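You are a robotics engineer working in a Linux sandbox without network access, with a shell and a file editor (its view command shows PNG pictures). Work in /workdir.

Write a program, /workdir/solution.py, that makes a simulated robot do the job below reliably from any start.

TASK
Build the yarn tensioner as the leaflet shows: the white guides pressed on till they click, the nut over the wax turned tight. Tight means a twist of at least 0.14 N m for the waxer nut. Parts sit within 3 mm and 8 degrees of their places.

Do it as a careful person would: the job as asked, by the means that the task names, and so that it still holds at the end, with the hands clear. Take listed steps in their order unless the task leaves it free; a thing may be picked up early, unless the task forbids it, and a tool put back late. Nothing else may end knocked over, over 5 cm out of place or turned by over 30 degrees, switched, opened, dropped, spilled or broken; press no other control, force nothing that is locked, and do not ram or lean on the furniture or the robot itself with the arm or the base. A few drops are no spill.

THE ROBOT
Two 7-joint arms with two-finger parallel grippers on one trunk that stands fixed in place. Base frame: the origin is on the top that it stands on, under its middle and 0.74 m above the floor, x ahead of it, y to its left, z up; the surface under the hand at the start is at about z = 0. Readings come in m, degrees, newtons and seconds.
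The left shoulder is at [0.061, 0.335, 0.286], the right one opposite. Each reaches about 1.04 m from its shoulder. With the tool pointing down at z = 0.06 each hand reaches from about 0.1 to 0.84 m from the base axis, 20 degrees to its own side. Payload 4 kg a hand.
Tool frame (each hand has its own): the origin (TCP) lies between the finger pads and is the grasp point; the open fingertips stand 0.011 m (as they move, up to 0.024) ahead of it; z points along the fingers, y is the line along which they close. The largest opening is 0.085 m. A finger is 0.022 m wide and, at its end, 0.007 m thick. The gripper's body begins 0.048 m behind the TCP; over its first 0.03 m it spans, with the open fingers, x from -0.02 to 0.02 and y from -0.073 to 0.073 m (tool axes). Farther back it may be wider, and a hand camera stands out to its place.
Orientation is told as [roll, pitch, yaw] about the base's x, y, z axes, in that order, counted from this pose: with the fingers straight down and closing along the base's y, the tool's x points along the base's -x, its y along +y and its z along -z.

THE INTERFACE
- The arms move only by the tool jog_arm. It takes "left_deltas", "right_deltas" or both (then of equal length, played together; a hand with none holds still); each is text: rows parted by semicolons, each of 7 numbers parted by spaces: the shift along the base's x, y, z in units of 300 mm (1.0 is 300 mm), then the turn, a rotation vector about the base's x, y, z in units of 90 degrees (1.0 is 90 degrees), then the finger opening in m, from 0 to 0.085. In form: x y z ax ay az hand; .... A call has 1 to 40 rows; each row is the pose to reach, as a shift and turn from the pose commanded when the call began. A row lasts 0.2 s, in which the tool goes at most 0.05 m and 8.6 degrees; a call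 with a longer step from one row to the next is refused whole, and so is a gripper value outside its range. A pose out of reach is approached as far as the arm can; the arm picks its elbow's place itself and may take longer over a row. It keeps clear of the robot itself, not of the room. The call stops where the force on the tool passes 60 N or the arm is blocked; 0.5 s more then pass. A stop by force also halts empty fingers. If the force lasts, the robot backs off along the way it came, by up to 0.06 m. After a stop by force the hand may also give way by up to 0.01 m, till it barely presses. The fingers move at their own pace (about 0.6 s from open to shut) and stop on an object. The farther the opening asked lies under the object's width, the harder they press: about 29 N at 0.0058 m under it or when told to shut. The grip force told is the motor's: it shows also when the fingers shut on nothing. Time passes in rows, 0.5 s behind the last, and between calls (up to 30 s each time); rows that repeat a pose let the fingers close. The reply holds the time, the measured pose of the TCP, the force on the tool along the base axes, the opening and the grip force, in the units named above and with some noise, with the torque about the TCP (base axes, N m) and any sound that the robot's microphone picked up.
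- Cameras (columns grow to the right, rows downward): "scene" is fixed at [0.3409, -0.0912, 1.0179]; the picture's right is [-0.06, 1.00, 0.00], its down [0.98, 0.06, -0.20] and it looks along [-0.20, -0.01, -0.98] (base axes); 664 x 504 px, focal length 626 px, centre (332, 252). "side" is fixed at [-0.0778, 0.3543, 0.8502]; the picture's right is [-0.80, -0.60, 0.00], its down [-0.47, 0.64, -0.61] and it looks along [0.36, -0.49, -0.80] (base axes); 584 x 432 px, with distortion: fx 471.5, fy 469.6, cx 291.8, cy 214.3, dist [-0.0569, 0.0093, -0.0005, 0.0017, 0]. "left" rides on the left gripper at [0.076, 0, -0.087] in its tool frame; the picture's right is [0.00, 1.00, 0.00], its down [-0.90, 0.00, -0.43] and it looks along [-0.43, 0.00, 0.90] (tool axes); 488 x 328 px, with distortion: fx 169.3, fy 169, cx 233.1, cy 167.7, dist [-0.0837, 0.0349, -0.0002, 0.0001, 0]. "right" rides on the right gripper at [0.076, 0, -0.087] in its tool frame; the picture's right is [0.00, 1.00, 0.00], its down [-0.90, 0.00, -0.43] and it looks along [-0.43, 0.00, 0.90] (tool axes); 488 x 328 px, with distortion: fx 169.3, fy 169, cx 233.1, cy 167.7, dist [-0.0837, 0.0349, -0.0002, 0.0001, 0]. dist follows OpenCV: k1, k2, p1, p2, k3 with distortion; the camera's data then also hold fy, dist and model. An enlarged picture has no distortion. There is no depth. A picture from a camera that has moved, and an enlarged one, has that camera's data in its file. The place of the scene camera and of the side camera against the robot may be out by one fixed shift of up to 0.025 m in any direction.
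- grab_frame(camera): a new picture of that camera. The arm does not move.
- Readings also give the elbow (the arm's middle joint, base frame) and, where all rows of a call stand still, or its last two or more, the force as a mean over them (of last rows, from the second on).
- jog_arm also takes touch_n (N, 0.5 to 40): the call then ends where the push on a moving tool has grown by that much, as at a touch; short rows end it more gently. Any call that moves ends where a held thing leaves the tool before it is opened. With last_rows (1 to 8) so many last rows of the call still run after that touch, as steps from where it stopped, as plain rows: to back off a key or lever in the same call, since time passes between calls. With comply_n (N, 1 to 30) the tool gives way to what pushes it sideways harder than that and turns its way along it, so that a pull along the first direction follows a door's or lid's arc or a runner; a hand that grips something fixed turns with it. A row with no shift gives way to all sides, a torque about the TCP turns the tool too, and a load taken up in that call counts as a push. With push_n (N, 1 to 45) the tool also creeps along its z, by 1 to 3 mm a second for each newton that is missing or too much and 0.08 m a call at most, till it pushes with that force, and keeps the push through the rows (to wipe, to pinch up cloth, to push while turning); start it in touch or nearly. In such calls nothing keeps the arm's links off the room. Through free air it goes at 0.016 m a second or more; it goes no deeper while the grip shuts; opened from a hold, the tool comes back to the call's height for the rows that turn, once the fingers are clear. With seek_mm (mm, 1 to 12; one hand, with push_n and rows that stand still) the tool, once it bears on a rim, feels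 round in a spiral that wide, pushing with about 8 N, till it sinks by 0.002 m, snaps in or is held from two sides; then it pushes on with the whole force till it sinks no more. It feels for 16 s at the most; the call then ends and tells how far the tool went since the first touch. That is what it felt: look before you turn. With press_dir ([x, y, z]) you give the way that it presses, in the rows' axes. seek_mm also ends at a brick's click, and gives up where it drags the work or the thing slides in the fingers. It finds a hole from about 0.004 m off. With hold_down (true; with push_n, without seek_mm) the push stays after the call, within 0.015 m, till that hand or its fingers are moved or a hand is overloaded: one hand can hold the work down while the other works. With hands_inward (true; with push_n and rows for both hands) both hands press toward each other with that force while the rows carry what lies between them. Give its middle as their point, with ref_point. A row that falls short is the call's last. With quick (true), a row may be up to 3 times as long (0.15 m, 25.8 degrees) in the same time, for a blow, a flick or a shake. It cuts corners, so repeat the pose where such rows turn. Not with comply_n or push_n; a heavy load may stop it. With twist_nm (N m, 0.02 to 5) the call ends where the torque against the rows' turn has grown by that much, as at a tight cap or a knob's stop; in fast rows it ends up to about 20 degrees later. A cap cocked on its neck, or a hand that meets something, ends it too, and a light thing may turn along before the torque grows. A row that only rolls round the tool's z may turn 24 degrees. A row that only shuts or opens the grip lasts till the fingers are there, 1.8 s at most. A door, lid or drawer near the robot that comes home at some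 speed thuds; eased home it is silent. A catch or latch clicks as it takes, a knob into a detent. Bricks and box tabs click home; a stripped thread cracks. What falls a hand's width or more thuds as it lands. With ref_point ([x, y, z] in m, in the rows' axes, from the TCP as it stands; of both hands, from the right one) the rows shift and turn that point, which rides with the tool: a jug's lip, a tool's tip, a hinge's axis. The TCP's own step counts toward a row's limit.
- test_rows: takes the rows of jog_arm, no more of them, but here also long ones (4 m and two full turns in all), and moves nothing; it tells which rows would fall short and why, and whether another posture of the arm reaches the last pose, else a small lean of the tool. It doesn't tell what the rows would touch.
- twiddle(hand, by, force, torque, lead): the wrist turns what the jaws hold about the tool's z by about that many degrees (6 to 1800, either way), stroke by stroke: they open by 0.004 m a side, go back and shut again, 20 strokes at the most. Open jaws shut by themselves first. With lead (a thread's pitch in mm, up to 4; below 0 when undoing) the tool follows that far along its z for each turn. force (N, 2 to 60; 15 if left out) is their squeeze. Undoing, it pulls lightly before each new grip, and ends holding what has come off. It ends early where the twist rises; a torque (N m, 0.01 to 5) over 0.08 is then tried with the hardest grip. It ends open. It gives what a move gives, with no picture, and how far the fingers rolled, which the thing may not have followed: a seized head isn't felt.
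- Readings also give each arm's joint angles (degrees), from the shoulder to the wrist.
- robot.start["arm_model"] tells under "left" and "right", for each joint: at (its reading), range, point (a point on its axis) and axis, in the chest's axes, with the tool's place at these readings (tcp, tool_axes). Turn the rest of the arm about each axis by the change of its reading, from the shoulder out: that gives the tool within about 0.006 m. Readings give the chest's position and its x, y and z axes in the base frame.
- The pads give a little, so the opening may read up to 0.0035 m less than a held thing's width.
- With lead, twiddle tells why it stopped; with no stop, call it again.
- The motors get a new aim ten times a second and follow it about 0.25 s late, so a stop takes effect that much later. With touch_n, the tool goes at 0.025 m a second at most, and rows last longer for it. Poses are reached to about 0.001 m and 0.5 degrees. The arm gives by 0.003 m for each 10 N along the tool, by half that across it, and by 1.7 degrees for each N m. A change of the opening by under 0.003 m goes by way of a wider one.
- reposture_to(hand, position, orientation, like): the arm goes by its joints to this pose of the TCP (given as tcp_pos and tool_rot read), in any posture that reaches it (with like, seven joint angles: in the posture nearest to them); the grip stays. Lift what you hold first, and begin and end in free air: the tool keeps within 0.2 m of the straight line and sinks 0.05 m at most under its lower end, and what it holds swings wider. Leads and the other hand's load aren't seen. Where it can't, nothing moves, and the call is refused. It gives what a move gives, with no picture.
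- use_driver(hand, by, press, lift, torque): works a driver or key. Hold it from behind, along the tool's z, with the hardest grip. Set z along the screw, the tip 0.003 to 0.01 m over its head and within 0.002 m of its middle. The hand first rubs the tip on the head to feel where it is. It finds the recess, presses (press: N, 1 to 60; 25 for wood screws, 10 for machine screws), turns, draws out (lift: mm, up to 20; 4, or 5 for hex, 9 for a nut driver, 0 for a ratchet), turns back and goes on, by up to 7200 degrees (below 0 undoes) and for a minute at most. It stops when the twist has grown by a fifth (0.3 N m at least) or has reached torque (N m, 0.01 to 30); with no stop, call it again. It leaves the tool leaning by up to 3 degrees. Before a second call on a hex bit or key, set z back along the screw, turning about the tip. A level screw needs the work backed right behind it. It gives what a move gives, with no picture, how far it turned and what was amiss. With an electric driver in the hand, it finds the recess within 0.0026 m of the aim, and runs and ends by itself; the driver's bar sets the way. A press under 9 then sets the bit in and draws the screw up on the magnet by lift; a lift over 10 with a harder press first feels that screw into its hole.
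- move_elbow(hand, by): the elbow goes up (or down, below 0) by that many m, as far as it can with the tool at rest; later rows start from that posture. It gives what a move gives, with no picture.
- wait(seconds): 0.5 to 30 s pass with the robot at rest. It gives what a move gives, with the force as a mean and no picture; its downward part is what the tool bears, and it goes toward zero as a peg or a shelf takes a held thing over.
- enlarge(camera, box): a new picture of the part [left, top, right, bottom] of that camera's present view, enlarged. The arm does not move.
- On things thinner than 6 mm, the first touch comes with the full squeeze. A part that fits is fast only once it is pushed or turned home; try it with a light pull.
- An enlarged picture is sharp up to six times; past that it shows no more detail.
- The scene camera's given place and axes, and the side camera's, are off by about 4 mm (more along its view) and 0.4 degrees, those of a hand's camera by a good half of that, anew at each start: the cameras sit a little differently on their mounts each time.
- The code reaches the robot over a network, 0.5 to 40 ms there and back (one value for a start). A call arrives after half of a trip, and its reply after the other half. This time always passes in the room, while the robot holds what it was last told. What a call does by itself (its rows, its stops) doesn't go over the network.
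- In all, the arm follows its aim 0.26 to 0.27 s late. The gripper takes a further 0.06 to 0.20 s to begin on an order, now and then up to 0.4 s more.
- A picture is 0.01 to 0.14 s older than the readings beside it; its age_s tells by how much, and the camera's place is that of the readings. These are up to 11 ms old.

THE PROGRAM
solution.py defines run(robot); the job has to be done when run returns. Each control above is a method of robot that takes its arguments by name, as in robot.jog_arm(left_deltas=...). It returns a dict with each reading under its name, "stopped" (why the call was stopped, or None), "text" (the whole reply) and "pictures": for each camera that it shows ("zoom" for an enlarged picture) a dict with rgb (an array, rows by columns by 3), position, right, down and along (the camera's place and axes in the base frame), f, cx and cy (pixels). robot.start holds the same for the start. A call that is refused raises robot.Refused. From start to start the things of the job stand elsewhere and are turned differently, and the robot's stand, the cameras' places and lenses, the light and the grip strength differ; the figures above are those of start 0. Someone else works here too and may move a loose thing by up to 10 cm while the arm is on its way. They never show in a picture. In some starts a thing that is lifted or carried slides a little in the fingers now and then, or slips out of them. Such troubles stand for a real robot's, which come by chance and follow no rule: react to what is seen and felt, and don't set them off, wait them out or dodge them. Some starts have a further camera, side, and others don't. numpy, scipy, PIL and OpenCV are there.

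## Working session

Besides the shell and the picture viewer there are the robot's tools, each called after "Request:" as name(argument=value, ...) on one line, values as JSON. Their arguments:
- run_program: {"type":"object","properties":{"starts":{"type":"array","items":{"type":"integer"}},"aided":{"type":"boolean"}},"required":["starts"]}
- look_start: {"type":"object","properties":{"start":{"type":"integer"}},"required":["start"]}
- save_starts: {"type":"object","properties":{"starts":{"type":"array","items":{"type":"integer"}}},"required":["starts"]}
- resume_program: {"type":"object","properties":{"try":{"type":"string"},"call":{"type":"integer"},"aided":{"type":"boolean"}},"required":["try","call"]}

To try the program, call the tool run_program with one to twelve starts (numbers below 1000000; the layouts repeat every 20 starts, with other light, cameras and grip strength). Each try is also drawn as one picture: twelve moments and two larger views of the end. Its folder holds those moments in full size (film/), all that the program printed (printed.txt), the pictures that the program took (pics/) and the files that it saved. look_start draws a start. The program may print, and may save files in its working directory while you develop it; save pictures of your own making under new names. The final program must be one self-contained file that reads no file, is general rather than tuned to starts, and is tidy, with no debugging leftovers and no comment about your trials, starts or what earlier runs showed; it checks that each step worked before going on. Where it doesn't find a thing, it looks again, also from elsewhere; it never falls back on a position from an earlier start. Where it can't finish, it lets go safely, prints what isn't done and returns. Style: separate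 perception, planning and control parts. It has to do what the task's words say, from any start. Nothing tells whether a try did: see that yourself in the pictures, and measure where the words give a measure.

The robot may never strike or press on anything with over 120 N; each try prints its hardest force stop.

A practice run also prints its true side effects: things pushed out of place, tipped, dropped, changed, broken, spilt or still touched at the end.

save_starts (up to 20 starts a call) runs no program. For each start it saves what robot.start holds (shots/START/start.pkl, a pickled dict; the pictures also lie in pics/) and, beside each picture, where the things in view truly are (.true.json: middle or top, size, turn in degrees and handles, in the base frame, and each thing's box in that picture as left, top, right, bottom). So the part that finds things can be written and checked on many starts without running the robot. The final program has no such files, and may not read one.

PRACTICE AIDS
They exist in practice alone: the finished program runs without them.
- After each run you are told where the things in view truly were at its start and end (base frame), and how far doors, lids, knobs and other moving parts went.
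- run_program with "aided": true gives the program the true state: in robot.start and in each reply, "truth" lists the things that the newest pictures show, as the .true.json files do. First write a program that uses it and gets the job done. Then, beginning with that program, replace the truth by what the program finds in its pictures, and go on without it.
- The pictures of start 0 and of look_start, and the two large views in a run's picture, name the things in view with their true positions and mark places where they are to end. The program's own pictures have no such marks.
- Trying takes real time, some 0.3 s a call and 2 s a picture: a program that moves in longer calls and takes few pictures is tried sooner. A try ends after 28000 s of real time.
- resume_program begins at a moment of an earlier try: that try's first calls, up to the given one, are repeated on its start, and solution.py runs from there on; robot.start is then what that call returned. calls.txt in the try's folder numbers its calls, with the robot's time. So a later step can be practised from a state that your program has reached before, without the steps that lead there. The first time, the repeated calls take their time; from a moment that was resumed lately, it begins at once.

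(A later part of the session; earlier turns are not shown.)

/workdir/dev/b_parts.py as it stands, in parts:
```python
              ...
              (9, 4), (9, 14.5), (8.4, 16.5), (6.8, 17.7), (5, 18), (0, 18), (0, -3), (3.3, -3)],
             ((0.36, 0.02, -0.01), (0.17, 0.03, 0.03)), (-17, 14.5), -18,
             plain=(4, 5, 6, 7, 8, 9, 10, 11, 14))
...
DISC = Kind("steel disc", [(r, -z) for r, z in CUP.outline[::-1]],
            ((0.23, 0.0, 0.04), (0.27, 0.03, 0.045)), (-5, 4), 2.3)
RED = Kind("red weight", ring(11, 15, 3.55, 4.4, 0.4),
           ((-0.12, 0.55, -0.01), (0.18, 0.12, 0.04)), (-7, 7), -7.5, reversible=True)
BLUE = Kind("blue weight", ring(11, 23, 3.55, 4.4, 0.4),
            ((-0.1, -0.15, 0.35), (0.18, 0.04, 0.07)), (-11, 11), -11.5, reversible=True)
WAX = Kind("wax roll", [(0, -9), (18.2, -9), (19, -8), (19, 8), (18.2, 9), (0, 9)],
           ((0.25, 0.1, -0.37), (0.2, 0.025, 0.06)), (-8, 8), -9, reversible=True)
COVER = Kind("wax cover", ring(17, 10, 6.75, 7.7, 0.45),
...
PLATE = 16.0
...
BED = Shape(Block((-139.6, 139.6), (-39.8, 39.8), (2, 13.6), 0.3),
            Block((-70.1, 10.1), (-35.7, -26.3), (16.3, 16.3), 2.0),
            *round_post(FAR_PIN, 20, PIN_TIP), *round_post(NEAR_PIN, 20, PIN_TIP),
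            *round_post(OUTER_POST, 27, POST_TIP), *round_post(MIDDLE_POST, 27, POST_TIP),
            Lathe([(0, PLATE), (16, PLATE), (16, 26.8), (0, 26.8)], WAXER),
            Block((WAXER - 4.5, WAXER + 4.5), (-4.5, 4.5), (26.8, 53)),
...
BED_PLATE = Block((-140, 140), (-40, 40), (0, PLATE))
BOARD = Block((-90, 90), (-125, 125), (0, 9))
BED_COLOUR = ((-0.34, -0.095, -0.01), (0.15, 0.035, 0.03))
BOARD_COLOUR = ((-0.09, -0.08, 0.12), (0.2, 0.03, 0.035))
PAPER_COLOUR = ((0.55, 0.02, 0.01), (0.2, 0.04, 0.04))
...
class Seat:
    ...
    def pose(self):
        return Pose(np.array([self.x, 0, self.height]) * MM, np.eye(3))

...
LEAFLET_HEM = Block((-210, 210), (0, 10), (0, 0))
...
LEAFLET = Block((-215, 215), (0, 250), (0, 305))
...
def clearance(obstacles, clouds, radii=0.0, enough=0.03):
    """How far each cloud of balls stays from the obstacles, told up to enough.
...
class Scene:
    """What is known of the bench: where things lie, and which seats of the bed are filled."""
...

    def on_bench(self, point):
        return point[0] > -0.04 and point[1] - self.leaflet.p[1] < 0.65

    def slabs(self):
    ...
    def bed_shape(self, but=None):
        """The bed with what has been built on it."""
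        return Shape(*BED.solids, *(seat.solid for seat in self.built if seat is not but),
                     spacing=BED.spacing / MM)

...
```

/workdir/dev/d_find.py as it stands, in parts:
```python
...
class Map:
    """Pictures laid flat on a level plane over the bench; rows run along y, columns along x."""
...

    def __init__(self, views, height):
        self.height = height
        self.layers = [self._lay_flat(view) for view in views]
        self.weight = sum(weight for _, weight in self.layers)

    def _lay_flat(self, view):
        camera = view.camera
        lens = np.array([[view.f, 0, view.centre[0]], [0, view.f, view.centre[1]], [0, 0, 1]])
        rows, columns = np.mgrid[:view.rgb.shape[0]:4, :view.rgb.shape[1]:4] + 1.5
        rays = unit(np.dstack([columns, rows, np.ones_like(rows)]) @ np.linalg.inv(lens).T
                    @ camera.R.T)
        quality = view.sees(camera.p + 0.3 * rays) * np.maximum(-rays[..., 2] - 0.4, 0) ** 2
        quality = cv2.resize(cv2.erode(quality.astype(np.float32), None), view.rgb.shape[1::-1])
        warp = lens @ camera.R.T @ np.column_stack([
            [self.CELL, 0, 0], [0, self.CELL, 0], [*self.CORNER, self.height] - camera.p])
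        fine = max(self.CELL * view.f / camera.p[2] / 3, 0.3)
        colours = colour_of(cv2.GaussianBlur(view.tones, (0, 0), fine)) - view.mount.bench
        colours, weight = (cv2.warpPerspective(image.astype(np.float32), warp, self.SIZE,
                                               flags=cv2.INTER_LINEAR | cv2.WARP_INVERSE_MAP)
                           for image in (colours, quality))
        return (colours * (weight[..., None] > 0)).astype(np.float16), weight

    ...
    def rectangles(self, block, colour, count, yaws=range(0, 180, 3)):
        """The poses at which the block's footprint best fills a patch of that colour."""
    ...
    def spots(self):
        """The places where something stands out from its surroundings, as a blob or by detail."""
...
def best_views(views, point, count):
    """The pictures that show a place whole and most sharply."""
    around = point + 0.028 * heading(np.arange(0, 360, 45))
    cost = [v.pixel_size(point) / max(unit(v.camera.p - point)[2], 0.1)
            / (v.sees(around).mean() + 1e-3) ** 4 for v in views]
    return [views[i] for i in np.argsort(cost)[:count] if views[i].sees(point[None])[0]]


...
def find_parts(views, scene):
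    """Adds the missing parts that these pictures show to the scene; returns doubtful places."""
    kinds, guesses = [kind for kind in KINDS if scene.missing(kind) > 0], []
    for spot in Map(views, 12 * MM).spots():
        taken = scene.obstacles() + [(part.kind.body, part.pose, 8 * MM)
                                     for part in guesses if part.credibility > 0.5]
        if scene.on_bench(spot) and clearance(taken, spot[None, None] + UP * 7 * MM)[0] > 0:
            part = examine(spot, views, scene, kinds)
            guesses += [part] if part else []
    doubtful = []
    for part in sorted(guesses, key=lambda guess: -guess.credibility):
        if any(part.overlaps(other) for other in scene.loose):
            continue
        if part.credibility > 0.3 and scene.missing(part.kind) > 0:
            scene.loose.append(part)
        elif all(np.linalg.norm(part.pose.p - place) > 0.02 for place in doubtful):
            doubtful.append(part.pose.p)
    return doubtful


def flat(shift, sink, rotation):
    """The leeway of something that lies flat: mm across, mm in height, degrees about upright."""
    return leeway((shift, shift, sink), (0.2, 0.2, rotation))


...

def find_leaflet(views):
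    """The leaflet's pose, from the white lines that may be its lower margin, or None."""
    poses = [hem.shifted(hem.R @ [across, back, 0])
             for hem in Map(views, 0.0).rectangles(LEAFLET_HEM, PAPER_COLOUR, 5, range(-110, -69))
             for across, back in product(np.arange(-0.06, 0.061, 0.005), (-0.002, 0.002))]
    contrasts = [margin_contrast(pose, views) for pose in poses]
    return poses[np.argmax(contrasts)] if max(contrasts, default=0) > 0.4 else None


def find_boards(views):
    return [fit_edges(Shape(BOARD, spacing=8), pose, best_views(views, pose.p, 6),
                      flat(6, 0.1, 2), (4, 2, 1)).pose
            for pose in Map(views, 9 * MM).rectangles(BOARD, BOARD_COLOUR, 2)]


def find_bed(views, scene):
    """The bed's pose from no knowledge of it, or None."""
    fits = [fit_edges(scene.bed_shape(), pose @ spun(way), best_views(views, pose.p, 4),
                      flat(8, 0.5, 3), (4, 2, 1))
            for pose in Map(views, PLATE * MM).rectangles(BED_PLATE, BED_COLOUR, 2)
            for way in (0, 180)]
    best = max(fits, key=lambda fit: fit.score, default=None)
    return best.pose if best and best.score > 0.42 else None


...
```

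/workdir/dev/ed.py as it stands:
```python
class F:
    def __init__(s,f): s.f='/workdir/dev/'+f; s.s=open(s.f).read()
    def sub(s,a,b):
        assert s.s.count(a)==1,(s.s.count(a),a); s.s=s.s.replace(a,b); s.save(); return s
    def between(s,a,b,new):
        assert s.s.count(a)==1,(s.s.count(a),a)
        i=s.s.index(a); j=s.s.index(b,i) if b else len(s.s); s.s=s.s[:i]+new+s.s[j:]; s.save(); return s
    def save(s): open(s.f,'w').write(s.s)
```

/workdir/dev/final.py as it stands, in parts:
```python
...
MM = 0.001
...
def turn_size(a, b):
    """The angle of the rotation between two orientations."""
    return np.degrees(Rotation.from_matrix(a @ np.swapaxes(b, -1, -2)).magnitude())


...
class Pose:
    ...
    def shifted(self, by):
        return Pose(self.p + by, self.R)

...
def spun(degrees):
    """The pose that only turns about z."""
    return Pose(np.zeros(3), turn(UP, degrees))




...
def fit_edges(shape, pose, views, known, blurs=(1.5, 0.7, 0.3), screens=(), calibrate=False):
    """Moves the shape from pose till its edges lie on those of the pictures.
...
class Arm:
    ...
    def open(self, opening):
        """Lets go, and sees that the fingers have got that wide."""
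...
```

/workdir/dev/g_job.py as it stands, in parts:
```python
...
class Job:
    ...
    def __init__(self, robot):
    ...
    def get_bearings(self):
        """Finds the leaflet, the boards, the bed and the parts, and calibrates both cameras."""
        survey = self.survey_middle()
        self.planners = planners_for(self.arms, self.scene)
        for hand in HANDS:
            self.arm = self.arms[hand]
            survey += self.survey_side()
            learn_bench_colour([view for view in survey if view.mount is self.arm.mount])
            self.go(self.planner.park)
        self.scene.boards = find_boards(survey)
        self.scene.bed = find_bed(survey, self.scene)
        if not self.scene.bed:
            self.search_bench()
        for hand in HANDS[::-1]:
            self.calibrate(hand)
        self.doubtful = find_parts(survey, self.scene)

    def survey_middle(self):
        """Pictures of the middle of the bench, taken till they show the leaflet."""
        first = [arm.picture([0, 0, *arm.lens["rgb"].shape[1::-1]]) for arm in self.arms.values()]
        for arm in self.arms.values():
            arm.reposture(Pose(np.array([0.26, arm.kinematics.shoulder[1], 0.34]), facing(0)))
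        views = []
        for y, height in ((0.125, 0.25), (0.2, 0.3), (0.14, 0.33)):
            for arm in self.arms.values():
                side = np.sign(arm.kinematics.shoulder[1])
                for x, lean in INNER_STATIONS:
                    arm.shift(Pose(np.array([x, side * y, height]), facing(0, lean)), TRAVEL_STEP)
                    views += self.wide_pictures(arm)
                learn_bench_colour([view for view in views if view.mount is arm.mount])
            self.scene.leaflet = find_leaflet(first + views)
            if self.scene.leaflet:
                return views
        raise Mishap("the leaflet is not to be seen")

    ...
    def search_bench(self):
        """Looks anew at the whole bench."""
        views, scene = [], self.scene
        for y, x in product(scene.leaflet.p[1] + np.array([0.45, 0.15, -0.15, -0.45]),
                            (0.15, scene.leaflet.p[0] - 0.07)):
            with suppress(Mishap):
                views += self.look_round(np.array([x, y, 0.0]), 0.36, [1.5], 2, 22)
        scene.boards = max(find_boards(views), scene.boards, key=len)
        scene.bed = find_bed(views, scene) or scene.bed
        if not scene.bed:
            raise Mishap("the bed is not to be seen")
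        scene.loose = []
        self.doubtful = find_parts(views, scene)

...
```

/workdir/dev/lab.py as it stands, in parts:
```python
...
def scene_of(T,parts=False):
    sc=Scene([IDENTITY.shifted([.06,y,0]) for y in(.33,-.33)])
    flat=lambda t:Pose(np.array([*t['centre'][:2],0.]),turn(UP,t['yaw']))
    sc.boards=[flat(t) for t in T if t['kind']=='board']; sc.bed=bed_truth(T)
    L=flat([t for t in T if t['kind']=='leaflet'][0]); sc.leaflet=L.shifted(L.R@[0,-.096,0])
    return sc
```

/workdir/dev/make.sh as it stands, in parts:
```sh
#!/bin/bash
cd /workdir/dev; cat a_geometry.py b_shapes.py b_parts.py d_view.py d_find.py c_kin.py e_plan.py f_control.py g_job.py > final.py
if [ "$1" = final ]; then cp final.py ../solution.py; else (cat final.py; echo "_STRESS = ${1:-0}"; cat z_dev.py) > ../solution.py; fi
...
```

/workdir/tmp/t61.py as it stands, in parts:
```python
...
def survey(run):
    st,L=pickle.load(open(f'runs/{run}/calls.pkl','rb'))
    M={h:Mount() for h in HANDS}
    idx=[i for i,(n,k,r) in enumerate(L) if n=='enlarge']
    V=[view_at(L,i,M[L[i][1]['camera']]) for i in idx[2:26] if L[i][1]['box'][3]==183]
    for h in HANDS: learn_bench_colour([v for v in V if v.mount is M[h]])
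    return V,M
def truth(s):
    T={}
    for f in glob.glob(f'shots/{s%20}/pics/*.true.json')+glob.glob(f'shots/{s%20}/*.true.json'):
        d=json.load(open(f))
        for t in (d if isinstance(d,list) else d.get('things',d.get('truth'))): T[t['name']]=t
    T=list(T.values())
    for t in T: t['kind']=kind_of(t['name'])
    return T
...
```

```bash
cd /workdir; python - <<'E'
import sys; sys.path.insert(0,'dev')
from ed import F
f=F('b_parts.py')
f.sub("((0.36, 0.02, -0.01), (0.17, 0.03, 0.03))","((0.33, 0.02, -0.01), (0.2, 0.03, 0.035))")
f.sub("((0.23, 0.0, 0.04), (0.27, 0.03, 0.045))","((0.23, 0.0, 0.04), (0.27, 0.035, 0.045))")
f.sub("((-0.12, 0.55, -0.01), (0.18, 0.12, 0.04))","((-0.2, 0.53, 0.0), (0.22, 0.12, 0.04))")
f.sub("((-0.1, -0.15, 0.35), (0.18, 0.04, 0.07))","((-0.2, -0.15, 0.35), (0.22, 0.04, 0.07))")
f.sub("((0.25, 0.1, -0.37), (0.2, 0.025, 0.06))","((0.2, 0.09, -0.35), (0.25, 0.04, 0.07))")
f.sub("BED_COLOUR = ((-0.34, -0.095, -0.01), (0.15, 0.035, 0.03))","BED_COLOUR = ((-0.32, -0.11, -0.01), (0.15, 0.04, 0.03))")
f.sub('''    def on_bench(self, point):
        return point[0] > -0.04 and point[1] - self.leaflet.p[1] < 0.65
''','''    def on_bench(self, points):
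        aside = np.abs(points[..., 1] - self.leaflet.p[1]) if self.leaflet else 0.0
        return (points[..., 0] > -0.04) & (aside < 0.65)
''')
f=F('d_find.py')
f.sub('''    def __init__(self, views, height):
        self.height = height
        self.layers = [self._lay_flat(view) for view in views]
''','''    def __init__(self, views, height, scene):
        self.height = height
        self.bench = scene.on_bench(self.CORNER + self.CELL * np.indices(self.SIZE).T)
        self.layers = [self._lay_flat(view) for view in views]
''')
f.sub("return (colours * (weight[..., None] > 0)).astype(np.float16), weight","return (colours * (weight[..., None] > 0)).astype(np.float16), weight * self.bench")
f.sub("Map(views, 12 * MM).spots()","Map(views, 12 * MM, scene).spots()")
f.sub("if scene.on_bench(spot) and clearance(taken","if clearance(taken")
f.sub("def find_leaflet(views):","def find_leaflet(views, scene):")
f.sub('''    poses = [hem.shifted(hem.R @ [across, back, 0])
             for hem in Map(views, 0.0).rectangles(LEAFLET_HEM, PAPER_COLOUR, 5, range(-110, -69))
''','''    hems = Map(views, 0.0, scene).rectangles(LEAFLET_HEM, PAPER_COLOUR, 5, range(-110, -69))
    poses = [hem.shifted(hem.R @ [across, back, 0]) for hem in hems
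''')
f.sub("def find_boards(views):","def find_boards(views, scene):")
f.sub("Map(views, 9 * MM).rectangles","Map(views, 9 * MM, scene).rectangles")
f.sub("Map(views, PLATE * MM).rectangles(BED_PLATE, BED_COLOUR, 2)","Map(views, PLATE * MM, scene).rectangles(BED_PLATE, BED_COLOUR, 4)")
f=F('g_job.py')
f.sub("find_boards(survey)","find_boards(survey, self.scene)")
f.sub("find_boards(views)","find_boards(views, scene)")
f.sub("find_leaflet(first + views)","find_leaflet(first + views, self.scene)")
E
cat > tmp/t65.py <<'E'
# survey regression: leaflet, boards, bed, parts
__name__='x'
exec(open('tmp/t61.py').read())
runs=[d[5:] for d in sorted(glob.glob('runs/01[1345-9]_*')) if os.path.exists(d+'/calls.pkl')]
for run in runs[int(sys.argv[1])::int(sys.argv[2])]:
    s=int(run.split('start')[1])
    V,M=survey(run); T=truth(s); tr=scene_of(T)
    sc=Scene(tr.feet); sc.leaflet=find_leaflet([v for v in V if abs(v.tool.p[1])<.21],sc)
    if not sc.leaflet: print(run,'NO LEAFLET'); continue
    sc.boards=find_boards(V,sc)
    rects=Map(V,PLATE*MM,sc).rectangles(BED_PLATE,BED_COLOUR,4)
    rank=[i for i,r in enumerate(rects) if np.linalg.norm(r.p-tr.bed.p)<.02]
    fits=[(round(fit_edges(sc.bed_shape(), pose @ spun(way), best_views(V, pose.p, 4),flat(8, 0.5, 3), (4, 2, 1)).score,2)) for pose in rects for way in (0,180)]
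    sc.bed=find_bed(V,sc)
    if not sc.bed: print(run,'NO BED',rank,fits); continue
    find_parts(V,sc)
    TT=[t for t in T if t['kind'] in KN]
    miss=[t['kind'] for t in TT if not any(NK[p.kind]==t['kind'] and np.linalg.norm(p.pose.p-t['centre'])<.015 for p in sc.loose)]
    print(run,'leaf %.0f'%(np.linalg.norm(sc.leaflet.p-tr.leaflet.p)*1e3),'boards',[int(min(np.linalg.norm(b.p-q.p) for q in tr.boards)*1e3) for b in sc.boards],'bed %.0f %.0f'%(np.linalg.norm(sc.bed.p-tr.bed.p)*1e3,turn_size(sc.bed.R,tr.bed.R)),rank,[float(f) for f in fits],'loose',len(sc.loose),'min %.2f'%min(p.credibility for p in sc.loose),'miss',miss,flush=True)
E
export OMP_NUM_THREADS=1; nohup python tmp/t65.py 0 1 > tmp/o1.txt 2>&1 &
grep -n "" runs/014_start107/log.txt | wc -l; grep -n "DROP\|> fill\|! " runs/014_start107/log.txt | cut -c1-170 | head -60
```

```text
652
26: 103.7 #65   > fill  the porcelain guide on the pin by the outer post
49: 191.3 #99   > fill  the porcelain guide on the pin by the waxer
59: 230.5 #117   DROP the porcelain guide on the pin by the waxer <[ 490.4 -209.5  175.5] z[-0.01 -0.71 -0.71] x-88.1>
108: 390.1 #181  > fill  the steel disc on the outer post
114: 403.5 #187    ! pick it is no longer where it was seen
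139: 473.9 #213   DROP the steel disc on the outer post <[ 313.4 -161.   100.8] z[ 0.45 -0.37 -0.81] x72.9>
304:1133.2 #460   ! fill the steel disc on the outer post did not go on in 12 tries
305:1133.2 #460  > fill  the steel disc on the middle post
486:1898.7 #748   ! fill the steel disc on the middle post did not go on in 12 tries
487:1898.7 #748  > fill  the wax roll on the square post
509:1949.2 #776  > fill  the wax cover on the square post
519:1980.0 #793   DROP the wax cover on the square post <[ 230.  -356.4  107.1] z[-0.75  0.27 -0.6 ] x-16.2>
554:2055.6 #832  > fill  the waxer nut on the waxer's stud
```

```bash
cd /workdir; sed -n 139,230p runs/014_start107/log.txt | grep -v "^ *[0-9.]* #[0-9]* *\. \|^   *[a-z]" | cut -c1-230; tail -30 runs/014_start107/printed.txt | cut -c1-200
```

```text
 473.9 #213   DROP the steel disc on the outer post <[ 313.4 -161.   100.8] z[ 0.45 -0.37 -0.81] x72.9>
 474.9 #214   > recover 
 477.2 #216   > search  [ 313.3 -161.   100.5]
 489.9 #223    = find_parts  (18s)
 489.9 #223      loose 
 489.9 #223   > look_closely  [ 329.2 -125.4    3.1]
 528.2 #232   = look_closely steel disc<[ 329.5 -125.2    3.6] z[-0.01 -0.   -1.  ] x89.7>c0.55 (13s)
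 528.2 #232   = plan_fitting None 
 528.2 #232   > relay  steel disc<[ 329.5 -125.2    3.6] z[-0.01 -0.   -1.  ] x89.7>c0.55 the steel disc on the outer post
 528.2 #232    = plan_fitting None 
 528.2 #232    = plan_fitting None 
 528.2 #232    = plan_relay T(right p180 g<[  0.    0.  -18.9] z[-0. -0.  1.] x60.0> o56 goal<[300.    0.   23.8] z[ 0. -0. -1.] x120.0> c10.9) (7s)
 528.2 #232    > pick  T(right p180 g<[  0.    0.  -18.9] z[-0. -0.  1.] x60.0> o56 goal<[300.    0.   23.8] z[ 0. -0. -1.] x120.0> c10.9)
 546.5 #234     = fit_again <[ 329.7 -124.8    3.3] z[-0.01 -0.   -1.  ] x89.7> 
 553.4 #238    > lift 
 556.0 #241     = fit_held steel disc<[-0.1 -0.2 19.5] z[0. 0. 1.] x-179.8>c0.77 
 556.0 #241    > set_down  [<[300.    0.    4.9] z[ 0.  0. -1.] x-60.0>]
 568.7 #246   > look_closely  [299.9  -0.5   3.4]
 590.7 #255   = look_closely steel disc<[303.1   1.8   3.7] z[-0. -0. -1.] x0.0>c0.56 (13s)
 590.7 #255   = plan_fitting None 
 590.7 #255   > relay  steel disc<[303.1   1.8   3.7] z[-0. -0. -1.] x0.0>c0.56 the steel disc on the outer post
 590.7 #255    = plan_fitting None 
 590.7 #255    = plan_fitting None 
 590.7 #255    = plan_relay T(right p180 g<[  0.   -0.  -18.9] z[-0.  0.  1.] x-60.0> o56 goal<[ 300.  -100.    23.8] z[-0.  0. -1.] x0.0> c10.9) (7s)
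 590.7 #255    > pick  T(right p180 g<[  0.   -0.  -18.9] z[-0.  0.  1.] x-60.0> o56 goal<[ 300.  -100.    23.8] z[-0.  0. -1.] x0.0> c10.9)
 610.0 #257     = fit_again <[303.4   2.1   3.6] z[-0. -0. -1.] x0.0> 
 616.7 #261    > lift 
 619.4 #264     = fit_held steel disc<[ 0.1 -0.3 18.8] z[-0. -0.  1.] x180.0>c0.76 
 619.4 #264    > set_down  [<[ 300.  -100.     4.9] z[ 0.  0. -1.] x180.0>]
 630.5 #269   > look_closely  [ 300.3 -100.9    4.2]
 651.5 #278   = look_closely steel disc<[ 305.2 -101.2    3.9] z[-0. -0. -1.] x-0.0>c0.58 (14s)
 651.5 #278   = plan_fitting None 
 651.5 #278   > relay  steel disc<[ 305.2 -101.2    3.9] z[-0. -0. -1.] x-0.0>c0.58 the steel disc on the outer post
 651.5 #278    = plan_fitting None 
 651.5 #278    = plan_fitting None 
 651.5 #278    = plan_relay T(right p180 g<[  0.   -0.  -18.9] z[-0.  0.  1.] x-60.0> o56 goal<[325.    0.   23.8] z[ 0. -0. -1.] x120.0> c10.9) (8s)
 651.5 #278    > pick  T(right p180 g<[  0.   -0.  -18.9] z[-0.  0.  1.] x-60.0> o56 goal<[325.    0.   23.8] z[ 0. -0. -1.] x120.0> c10.9)
 671.5 #280     = fit_again <[ 305.2 -101.     3.5] z[-0. -0. -1.] x-0.0> 
 678.3 #284    > lift 
 681.0 #287     = fit_held steel disc<[-0.1 -0.3 19.3] z[ 0. -0.  1.] x-179.9>c0.79 
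 681.0 #287    > set_down  [<[325.    0.    4.9] z[ 0.  0. -1.] x-60.0>]
 693.1 #292   > look_closely  [325.1  -0.4   3.6]
 716.5 #302   = look_closely steel disc<[328.5   1.2   3.5] z[-0. -0. -1.] x-0.0>c0.53 (13s)
 716.5 #302   = plan_fitting None 
 716.5 #302   > relay  steel disc<[328.5   1.2   3.5] z[-0. -0. -1.] x-0.0>c0.53 the steel disc on the outer post
 716.5 #302    = plan_fitting None 
 716.5 #302    = plan_fitting None 
 716.5 #302    = plan_relay T(right p180 g<[  0.    0.  -18.9] z[-0. -0.  1.] x45.0> o56 goal<[ 325.  -100.    23.8] z[-0.  0. -1.] x0.0> c10.9) (8s)
 716.5 #302    > pick  T(right p180 g<[  0.    0.  -18.9] z[-0. -0.  1.] x45.0> o56 goal<[ 325.  -100.    23.8] z[-0.  0. -1.] x0.0> c10.9)
 739.4 #305     = fit_again <[329.1   1.6   3.3] z[-0.  0. -1.] x0.0> 
 745.7 #309    > lift 
 748.4 #312     = fit_held steel disc<[ 0.2 -0.5 18.9] z[-0.  0.  1.] x179.9>c0.78 
 748.4 #312    > set_down  [<[ 325.  -100.     4.9] z[ 0.  0. -1.] x180.0>]
 762.1 #317   > look_closely  [ 324.7 -100.2    4.2]
 783.2 #327   = look_closely steel disc<[ 324.2 -100.7    3.8] z[-0. -0. -1.] x-0.0>c0.57 (14s)
 783.2 #327   = plan_fitting None 
 783.2 #327   > relay  steel disc<[ 324.2 -100.7    3.8] z[-0. -0. -1.] x-0.0>c0.57 the steel disc on the outer post
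 783.2 #327    = plan_fitting None 
 783.2 #327    = plan_fitting None 
 783.2 #327    = plan_relay T(right p180 g<[  0.   -0.  -18.9] z[-0.  0.  1.] x-75.0> o56 goal<[300.    0.   23.8] z[ 0. -0. -1.] x120.0> c10.9) (8s)
 783.2 #327    > pick  T(right p180 g<[  0.   -0.  -18.9] z[-0.  0.  1.] x-75.0> o56 goal<[300.    0.   23.8] z[ 0. -0. -1.] x120.0> c10.9)
 804.8 #329     = fit_again <[ 323.9 -100.8    3.6] z[-0. -0. -1.] x-0.0> 
 811.6 #333    > lift 
 814.3 #336     = fit_held steel disc<[-0.  -0.4 19.8] z[-0. -0.  1.] x180.0>c0.80 
 814.3 #336    > set_down  [<[300.    0.    4.9] z[ 0.  0. -1.] x-60.0>]
 825.6 #341   > look_closely  [300.3   0.1   3.5]
 848.7 #351   = look_closely steel disc<[300.6   0.1   3.6] z[-0.  0. -1.] x0.0>c0.56 (15s)
Trouble with the porcelain guide on the pin by the waxer: dropped on purpose.
Trouble with the steel disc on the outer post: it is no longer where it was seen.
Trouble with the steel disc on the outer post: dropped on purpose.
FAILED the steel disc on the outer post did not go on in 12 tries
FAILED the steel disc on the middle post did not go on in 12 tries
Trouble with the wax cover on the square post: dropped on purpose.
Not done: the steel disc on the outer post.
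Not done: the steel disc on the middle post.
Not done: the brass cup on the outer post.
Not done: the brass cup on the middle post.
Not done: the red weight on the outer post.
Not done: the blue weight on the middle post.
built 5 real 5004 cpu 729
```

```bash
cd /workdir; sed -n 60,92p dev/c_kin.py | tail -22; for s in 117 101 103 110; do echo == $s; grep "DROP\|> fill\|! \|= look_closely\|= plan_relay\|set_down" runs/014_start$s/log.txt | sed 's/ g<.* goal/ goal/' | cut -c1-150 > tmp/f$s.txt; grep -n "DROP\|! fill" tmp/f$s.txt | cut -c1-110; done; cat tmp/o1.txt
```

```text
        a3 = np.degrees(np.arctan2(fore[:, 1], fore[:, 0]))
        a4 = np.degrees(np.arccos(np.clip(bend, -1, 1)))
        rest = np.swapaxes(self._chain([a1, a2, a3, a4]), 1, 2) @ R @ self.flange.T
        a5, a6 = self._aim(rest[:, :, 2], np.array([[1.0, 0, 0]]))
        rest = np.swapaxes(self._chain([a5, a6]), 1, 2) @ rest
        a7 = np.degrees(np.arctan2(rest[:, 1, 0], rest[:, 0, 0]))
        joints = np.column_stack([a1, a2, a3, a4, a5, a6, a7]) * self.sign
        joints[np.abs(bend) > 1] = np.nan
        return joints

    @staticmethod
    def _aim(direction, ahead):
        """Pan and tilt that point a z axis along direction, panning toward ahead."""
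        side = np.where(np.sum(direction[:, :2] * ahead[:, :2], axis=1) < 0, -1.0, 1.0)
        return (np.degrees(np.arctan2(side * direction[:, 1], side * direction[:, 0])),
                side * np.degrees(np.arccos(np.clip(direction[:, 2], -1, 1))))

    def margin(self, joints):
        """Each joint's distance from its nearer limit, negative where out of reach."""
        gaps = np.minimum(joints - self.limits[:, 0], self.limits[:, 1] - joints)
        return np.nan_to_num(gaps, nan=-180.0)

== 117
3: 202.4 #87    DROP the porcelain guide on the pin by the outer post <[531.3 307.8 300. ] z[ 0.01 -0.04 -1.  
17: 948.5 #338   DROP the porcelain guide on the pin by the waxer <[122.9 -49.9 138.7] z[-0.08  0.13 -0.99] x-
27:1272.7 #451   DROP the steel disc on the outer post <[261.6 -52.9 131. ] z[-0.12 -0.12 -0.99] x29.8>
61:2213.4 #733   ! fill the steel disc on the outer post did not go on in 12 tries
99:3113.7 #1010  ! fill the steel disc on the middle post did not go on in 12 tries
104:3197.7 #1054  DROP the wax cover on the square post <[220.2 -82.1 126.3] z[ 0.07 -0.68 -0.73] x-1.0>
108:3301.8 #1110  DROP the waxer nut on the waxer's stud <[131.9 -91.5 123.3] z[ 0.03 -0.02 -1.  ] x-4.8>
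142:4215.8 #1391  ! fill the waxer nut on the waxer's stud did not go on in 12 tries
== 101
3: 165.4 #82    DROP the porcelain guide on the pin by the outer post <[396.4   2.5 247.5] z[ 0.29 -0.19 -0.94
12: 476.5 #210   DROP the porcelain guide on the pin by the waxer <[313.5 -28.2 195. ] z[-0.63 -0.6  -0.49] x-
30: 884.2 #364   DROP the steel disc on the middle post <[491.5 258.7  99. ] z[-0.24 -0.23 -0.94] x-74.6>
34: 983.5 #418   DROP the brass cup on the outer post <[434.6  33.8 124.9] z[-0.01 -0.08 -1.  ] x-77.8>
69:1872.7 #689   ! fill the brass cup on the outer post did not go on in 12 tries
107:2787.1 #966   ! fill the brass cup on the middle post did not go on in 12 tries
110:2820.4 #982   DROP the wax roll on the square post <[425.8 -94.7 122. ] z[-0.08  0.85 -0.52] x5.7>
114:2956.8 #1045  DROP the wax cover on the square post <[ 364.4 -125.8  114.6] z[-0.13  0.29 -0.95] x-9.0>
== 103
8: 436.7 #206   DROP the porcelain guide on the pin by the waxer <[ 157.6 -152.6   97.4] z[ 0.01 -0.58 -0.81] 
15: 676.4 #295   DROP the steel disc on the outer post <[311.8  12.2 123.3] z[ 0.29  0.22 -0.93] x-30.5>
22: 845.3 #372   DROP the steel disc on the middle post <[422.6  80.3 113. ] z[ 0.14 -0.11 -0.98] x-90.0>
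64:1688.2 #671   ! fill the steel disc on the middle post did not go on in 12 tries
67:1717.2 #688   DROP the brass cup on the outer post <[335.2  -4.2 140.2] z[ 0.02 -0.   -1.  ] x-88.9>
73:1909.3 #804   DROP the red weight on the outer post <[476.8 141.6 106.1] z[-0.46 -0.15 -0.88] x-87.8>
79:2128.4 #893   DROP the wax roll on the square post <[ 323.4 -136.2  132.8] z[-0.67 -0.56 -0.49] x-47.1>
102:3927.8 #1436  ! fill the wax roll on the square post did not go on in 12 tries
== 110
3: 192.7 #88    DROP the porcelain guide on the pin by the outer post <[266.7 111.5 114.9] z[-0.44  0.01 -0.9 
10: 388.0 #173   DROP the porcelain guide on the pin by the waxer <[ 249.  -139.5  115.9] z[-0.45  0.5  -0.74]
17: 648.1 #274   DROP the steel disc on the outer post <[243.6  72.8 210. ] z[ 0.03 -0.03 -1.  ] x-91.5>
79:1926.5 #740   ! fill the steel disc on the middle post did not go on in 12 tries
82:1977.4 #759   DROP the brass cup on the outer post <[284.  102.3 183. ] z[-0.59  0.1  -0.8 ] x-57.4>
87:2110.1 #819   DROP the red weight on the outer post <[203.   62.3 131.5] z[-0.52 -0.45 -0.73] x-68.1>
94:2356.6 #904   DROP the wax roll on the square post <[248.4 -55.6 140.5] z[-0.44  0.05 -0.9 ] x0.4>
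103:4781.8 #1761  ! fill the wax roll on the square post did not go on in 12 tries
```

```bash
cd /workdir; sed -n 27,42p tmp/f117.txt; echo; sed -n 108,120p tmp/f117.txt; echo; sed -n 34,46p tmp/f101.txt; echo; sed -n 22,34p tmp/f103.txt; echo;  sed -n 17,50p tmp/f110.txt; grep -n "PITCHES\|STEEPEST\|^LIFT\|^HOVER\|^SLACK\|YAW_STEP =\|_MARGINS =" dev/e_plan.py dev/c_kin.py dev/a_geometry.py | head; cat tmp/o1.txt
```

```text
1272.7 #451   DROP the steel disc on the outer post <[261.6 -52.9 131. ] z[-0.12 -0.12 -0.99] x29.8>
1361.8 #483   = look_closely steel disc<[ 243.6 -111.7   12.7] z[ 0.    0.42 -0.91] x-0.0>c0.63 (14s)
1361.8 #483    = plan_relay T(left p135 goal<[400.   38.4  31.6] z[ 0.    0.71 -0.71] x-90.0> c9.7) (33s)
1412.5 #494    > set_down  [<[400.   50.   19.6] z[0. 1. 0.] x160.8>]
1447.7 #509   = look_closely steel disc<[396.9  50.4  20.1] z[ 0.01  1.   -0.  ] x89.6>c0.60 (11s)
1447.7 #509    = plan_relay T(left p75 goal<[300.   62.9  38. ] z[-0.   -0.26 -0.97] x90.0> c6.8) (52s)
1492.7 #518    > set_down  [<[300.   50.   19.6] z[0. 1. 0.] x-90.0>]
1525.8 #532   = look_closely steel disc<[296.8  49.1  20.3] z[ 0.  1. -0.] x89.8>c0.60 (10s)
1525.8 #532    = plan_relay T(left p75 goal<[400.   62.9  38. ] z[-0.   -0.26 -0.97] x90.0> c6.8) (61s)
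1570.8 #541    > set_down  [<[400.   50.   19.6] z[0. 1. 0.] x-90.0>]
1605.1 #556   = look_closely steel disc<[387.1  50.   20.1] z[ 0.01  1.   -0.  ] x89.5>c0.59 (13s)
1605.1 #556    = plan_relay T(left p75 goal<[300.   62.9  38. ] z[-0.   -0.26 -0.97] x90.0> c6.8) (48s)
1650.6 #565    > set_down  [<[300.   50.   19.6] z[0. 1. 0.] x-90.0>]
1684.8 #579   = look_closely steel disc<[293.1  49.9  20.1] z[0.01 1.   0.  ] x-90.4>c0.57 (11s)
1684.8 #579    = plan_relay T(left p75 goal<[400.   62.9  38. ] z[-0.   -0.26 -0.97] x90.0> c6.9) (50s)
1730.2 #588    > set_down  [<[400.   50.   19.6] z[0. 1. 0.] x-90.0>]

3301.8 #1110  DROP the waxer nut on the waxer's stud <[131.9 -91.5 123.3] z[ 0.03 -0.02 -1.  ] x-4.8>
3344.5 #1130  = look_closely waxer nut<[ 143.  -159.8    7.1] z[-0.  0. -1.] x0.0>c0.59 (23s)
3344.5 #1130   = plan_relay T(right p158 goal<[202.2  73.7  28. ] z[-0.32  0.19 -0.93] x-30.0> c10.9) (14s)
3398.0 #1141   > set_down  [<[200.   75.    7.3] z[-0.  0. -1.] x150.0>]
3438.4 #1156  = look_closely waxer nut<[199.4  74.9   7. ] z[-0. -0. -1.] x-0.0>c0.64 (26s)
3438.4 #1156   = plan_relay T(right p158 goal<[277.2  48.7  28. ] z[-0.32  0.19 -0.93] x-30.0> c10.9) (21s)
3479.2 #1165   > set_down  [<[275.   50.    7.3] z[-0.  0. -1.] x150.0>]
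3516.2 #1180  = look_closely waxer nut<[274.9  50.2   6.8] z[-0. -0. -1.] x-0.0>c0.61 (26s)
3516.2 #1180   = plan_relay T(right p158 goal<[202.2  48.7  28. ] z[-0.32  0.19 -0.93] x-30.0> c10.8) (22s)
3558.7 #1189   > set_down  [<[200.   50.    7.3] z[-0.  0. -1.] x150.0>]
3592.4 #1203  = look_closely waxer nut<[200.8  50.2   6.9] z[-0. -0. -1.] x-0.0>c0.65 (27s)
3592.4 #1203   = plan_relay T(right p158 goal<[277.2  48.7  28. ] z[-0.32  0.19 -0.93] x-30.0> c10.8) (19s)
3633.8 #1212   > set_down  [<[275.   50.    7.3] z[-0.  0. -1.] x150.0>]

 983.5 #418   DROP the brass cup on the outer post <[434.6  33.8 124.9] z[-0.01 -0.08 -1.  ] x-77.8>
1026.1 #438   = look_closely brass cup<[469.2  16.3  13.4] z[-0.5   0.07 -0.86] x171.4>c0.58 (13s)
1026.1 #438    = plan_relay T(right p135 goal<[300.  -10.9  24.9] z[ 0.    0.71 -0.71] x90.0> c9.5) (49s)
1081.2 #449    > set_down  [<[300.    0.   19.6] z[0. 1. 0.] x-90.0>]
1123.1 #465   = look_closely brass cup<[317.2  -0.1  20.4] z[-0.  1. -0.] x90.0>c0.65 (18s)
1123.1 #465    = plan_relay T(right p75 goal<[300.  112.9  38. ] z[-0.   -0.26 -0.97] x90.0> c6.5) (39s)
1168.1 #474    > set_down  [<[300.  100.   19.6] z[0. 1. 0.] x-90.0>]
1198.9 #488   = look_closely brass cup<[298.6  99.9  20.3] z[-0.  1. -0.] x90.1>c0.62 (15s)
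1198.9 #488    = plan_relay T(right p75 goal<[300.   12.9  38. ] z[-0.   -0.26 -0.97] x90.0> c6.5) (37s)
1243.5 #497    > set_down  [<[300.    0.   19.6] z[0. 1. 0.] x-90.0>]
1276.4 #511   = look_closely brass cup<[279.7  -1.5  20.3] z[-0.06  1.   -0.  ] x93.2>c0.61 (17s)
1276.4 #511    = plan_relay T(right p75 goal<[300.  112.9  38. ] z[-0.   -0.26 -0.97] x90.0> c6.5) (40s)
1321.4 #520    > set_down  [<[300.  100.   19.6] z[0. 1. 0.] x-90.0>]

 845.3 #372   DROP the steel disc on the middle post <[422.6  80.3 113. ] z[ 0.14 -0.11 -0.98] x-90.0>
 927.4 #402   = look_closely steel disc<[391.7  78.1  15.1] z[-0.45 -0.01 -0.89] x-178.3>c0.43 (13s)
 927.4 #402    = plan_relay T(left p180 goal<[193.    0.   26.3] z[-0.  0. -1.] x0.0> c12.7) (19s)
 968.4 #411    > set_down  [<[200.    0.    4.9] z[ 0.  0. -1.] x180.0>]
1003.7 #427   = look_closely steel disc<[200.4  -0.4   6.8] z[-0.  0. -1.] x0.0>c0.53 (12s)
1003.7 #427    = plan_relay T(left p180 goal<[250.  -50.   23.8] z[-0.  0. -1.] x0.0> c10.9) (8s)
1031.5 #436    > set_down  [<[250.  -50.    4.9] z[ 0.  0. -1.] x180.0>]
1067.5 #453   = look_closely steel disc<[249.5 -48.6   6.6] z[ 0.  0. -1.] x-0.0>c0.54 (11s)
1067.5 #453    = plan_relay T(left p180 goal<[200.   50.   23.8] z[-0.  0. -1.] x0.0> c10.9) (7s)
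1092.9 #462    > set_down  [<[200.   50.    4.9] z[ 0.  0. -1.] x180.0>]
1135.6 #477   = look_closely steel disc<[200.9  49.4   6.6] z[ 0.  0. -1.] x-0.2>c0.53 (14s)
1135.6 #477    = plan_relay T(left p180 goal<[200.  -50.   23.8] z[-0.  0. -1.] x0.0> c10.9) (7s)
1165.0 #486    > set_down  [<[200.  -50.    4.9] z[ 0.  0. -1.] x180.0>]

 648.1 #274   DROP the steel disc on the outer post <[243.6  72.8 210. ] z[ 0.03 -0.03 -1.  ] x-91.5>
 701.1 #293   = look_closely steel disc<[317.9  93.5   5.8] z[ 0. -0. -1.] x0.0>c0.59 (12s)
 701.1 #293    = plan_relay T(left p180 goal<[375.  -75.   23.8] z[-0.  0. -1.] x0.0> c11.0) (10s)
 731.7 #302    > set_down  [<[375.  -75.    4.9] z[ 0.  0. -1.] x180.0>]
 731.7 #302     ! set_down it cannot be set down as it is held
 731.7 #302    ! relay it cannot be set down as it is held
 736.2 #304     > set_down  [<[375.  100.    4.9] z[0. 0. 1.] x0.0> <[375.  -75.    4.9] z[0. 0. 1.] x0.0>]
 736.2 #304      ! set_down it cannot be set down as it is held
 809.1 #322   = look_closely steel disc<[316.8  93.8   5.5] z[-0.  0. -1.] x0.0>c0.55 (14s)
 809.1 #322    = plan_relay T(left p180 goal<[375.  -75.   23.8] z[-0.  0. -1.] x0.0> c11.0) (9s)
 840.4 #331    > set_down  [<[375.  -75.    4.9] z[ 0.  0. -1.] x180.0>]
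 872.3 #345   = look_closely steel disc<[376.4 -74.3   5.7] z[ 0.  0. -1.] x-0.0>c0.57 (12s)
 872.3 #345    = plan_relay T(left p180 goal<[375.  100.   23.8] z[-0.  0. -1.] x0.0> c11.0) (7s)
 898.5 #354    > set_down  [<[375.  100.    4.9] z[ 0.  0. -1.] x180.0>]
 933.8 #369   = look_closely steel disc<[375.9  96.9   5.7] z[ 0.  0. -1.] x-0.0>c0.56 (12s)
 933.8 #369    = plan_relay T(left p180 goal<[375.  -75.   23.8] z[-0.  0. -1.] x0.0> c11.0) (9s)
 962.0 #378    > set_down  [<[375.  -75.    4.9] z[ 0.  0. -1.] x180.0>]
 997.6 #395   = look_closely steel disc<[376.1 -73.6   5.8] z[ 0.01  0.   -1.  ] x0.2>c0.57 (13s)
 997.6 #395    = plan_relay T(left p180 goal<[375.  100.   23.8] z[-0.  0. -1.] x0.0> c11.0) (8s)
1029.8 #404    > set_down  [<[375.  100.    4.9] z[ 0.  0. -1.] x180.0>]
1029.8 #404     ! set_down it cannot be set down as it is held
1029.8 #404    ! relay it cannot be set down as it is held
1034.3 #406     > set_down  [<[375.  -75.    4.9] z[0. 0. 1.] x0.0> <[ 350.  -200.    13.9] z[0. 0. 1.] x0.0>]
1034.3 #406      ! set_down it cannot be set down as it is held
1083.8 #422   = look_closely steel disc<[228.8 443.1   5.6] z[0. 0. 1.] x-0.0>c0.58 
1118.7 #446  > fill  the steel disc on the middle post
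1204.3 #470   = look_closely steel disc<[375.5 -74.4   6.7] z[ 0.  0. -1.] x-0.0>c0.64 (12s)
1204.3 #470    = plan_relay T(right p180 goal<[ 325.  -200.    34.3] z[-0.  0. -1.] x0.0> c11.3) (8s)
1232.2 #479    > set_down  [<[ 325.  -200.    13.9] z[ 0.  0. -1.] x180.0>]
1262.6 #493   = look_closely steel disc<[ 325.4 -200.1   15.5] z[-0.  0. -1.] x-0.0>c0.59 (15s)
1262.6 #493    = plan_relay T(right p180 goal<[ 350.  -100.    25.3] z[-0.  0. -1.] x0.0> c11.3) (10s)
1294.6 #502    > set_down  [<[ 350.  -100.     4.9] z[ 0.  0. -1.] x180.0>]
1327.6 #516   = look_closely steel disc<[ 350.  -100.4    6.4] z[-0.  0. -1.] x0.0>c0.60 (16s)
1327.6 #516    = plan_relay T(right p180 goal<[ 325.  -200.    34.3] z[-0.  0. -1.] x0.0> c11.3) (9s)
dev/e_plan.py:67:                  for pitch in PITCHES if holds(kind, pitch)]
dev/e_plan.py:93:    return np.where(angle_between([tool.axis for tool in tools], -UP) > STEEPEST_TILT, np.inf, 0.0)
dev/c_kin.py:9:PITCHES = (0, 12, -12, 22, -22, 32, -32, 45, -45, 60, -60, 75, 90, 105, 120, -120, 135, -135,
dev/c_kin.py:12:HOVER, LIFT, SIGHTING = 0.055, 0.05, 0.04
dev/c_kin.py:16:STEEPEST_TILT = 66
dev/c_kin.py:17:SLACK = 2 * MM
dev/c_kin.py:18:LEAST_MARGINS = np.array([10, 5, 10, 2, 10, 4, 25])
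dev/c_kin.py:19:EASY_MARGINS = np.array([30, 25, 30, 10, 30, 20, 70])
```

```bash
cd /workdir; sed -n 1,25p dev/c_kin.py; cat tmp/t19.py | head -50; cat tmp/o1.txt
```

```text
# ======================================================================================
# Planning
# ======================================================================================

ROW_TURN, TRAVEL_STEP, CARRY_STEP = 7.5, 0.04, 0.025
YAW_STEP, LONGEST_STROKE = 15, 10
PITCHES = (0, 12, -12, 22, -22, 32, -32, 45, -45, 60, -60, 75, 90, 105, 120, -120, 135, -135,
           158, -158, 180)
LET_GO_PLAY = 9 * MM
HOVER, LIFT, SIGHTING = 0.055, 0.05, 0.04
ROUTE_GAPS = (14 * MM, 7 * MM, 3 * MM)
LINK_RADIUS, KEEP_OUT, HINDRANCE_SIZE = 45 * MM, 18 * MM, 30 * MM
LEVER = np.repeat([1, 0.1], 3)  # weighs a shift against a turn
STEEPEST_TILT = 66
SLACK = 2 * MM
LEAST_MARGINS = np.array([10, 5, 10, 2, 10, 4, 25])
EASY_MARGINS = np.array([30, 25, 30, 10, 30, 20, 70])


class Kinematics:
    """One arm as a ball shoulder, a hinged elbow and a ball wrist; all methods take stacks."""

    def __init__(self, model, chest):
import os; os.environ['PARTS']='a_geometry b_shapes b_parts d_view d_find c_kin e_plan'
exec(open('/workdir/dev/lab.py').read())
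import json
def truth_scene(s):
    T=json.load(open(glob.glob(f'shots/{s}/pics/*scene.true.json')[0])); T=T if isinstance(T,list) else T['things']
    if s in SETS: T=pickle.load(open(SETS[s],'rb'))[1]
    for t in T: t['kind']=kind_of(t['name'])
    sc=scene_of(T)
    for t in T:
        if t['kind'] not in KN: continue
        k=KN[t['kind']]; c=np.array(t['centre'])
        if t['tilt']==0: P=Pose(c,turn(UP,t['yaw']))
        else:
            Ps=[Pose(c,frame_about(turn(UP,a)@turn([0,1,0],t['tilt'])@UP)) for a in range(0,360,10)]
            P=min(Ps,key=lambda P:abs(sc.resting(k,P).p[2]-c[2]))
            if t['tilt']==90: P=Pose(c,frame_about(heading(t['yaw']+AZ)))
            if s in SETS:
                V,_,M=load(s)
                for h in HANDS: learn_bench_colour([v for v in V if v.hand==h and v.tag=='survey'])
                vs=[v for v in V if v.tag==t['name'] and np.linalg.norm(v.X-t['centre'])<.002] or [v for v in V if v.tag=='survey']
                e=examine(c,vs,sc,[k],3)
                if e: P=Pose(c,e.pose.R)
                if t['tilt']>60: print('  lying',s,t['kind'],c,P.axis,t['yaw'],e and round(e.credibility,2),[b.local(c) for b in sc.boards])
        sc.loose.append(Part(k,P))
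    st=pickle.load(open(f'shots/{s}/start.pkl','rb'))
    K={h:Kinematics(st['arm_model'][h],st['chest position']) for h in HANDS}
    import types; return sc,planners_for({h:types.SimpleNamespace(kinematics=K[h],hindrances=[]) for h in HANDS},sc)
AZ=0
if __name__=='__main__':
  for s in map(int,sys.argv[1:]):
    sc,pl=truth_scene(s); active='right'; out=[]; t0=time.time()
    for seat in STEPS:
        c=[p for p in sc.loose if p.kind is seat.kind]
        if not c: out.append('none'); sc.built.append(seat); continue
        part=min(c,key=lambda p:np.linalg.norm(p.pose.p-(sc.bed@seat.pose).p)); t1=time.time()
        tr=plan_fitting(pl,part,seat,active); tag=''
        if not tr: tr=plan_relay(pl,part,seat,active); tag='RELAY'
        if tr:
            active=tr.hand; P=pl[active]; g=part.pose@tr.grasp; w=part.kind.width
            r1=P.route(P.park,before(HOVER)(g),tr.opening); sc.loose.remove(part)
            r2=P.route(g.shifted(UP*LIFT),tr.goal.shifted(UP*(seat.travel+SIGHTING)),w,tr.load)
            out.append('' if tr.cost<3 and r1 and r2 and not tag else f"{tag}{NK[seat.kind]}:{active[0]} {tr.cost:.1f}"+(f" p{angle_between(tr.grasp.axis,-UP):.0f}" if angle_between(tr.grasp.axis,-UP)>1 else '')+('' if r1 else ' NOROUTE1')+('' if r2 else ' NOROUTE2')+(f' {time.time()-t1:.0f}s' if time.time()-t1>5 else ''))
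        else: out.append(f'FAIL {NK[seat.kind]} {part.pose.p} {tilt_of(part.pose):.0f} {time.time()-t1:.0f}s'); sc.loose.remove(part)
        sc.built.append(seat)
    print(s,round(time.time()-t0),' | '.join(o for o in out if o),flush=True)
```

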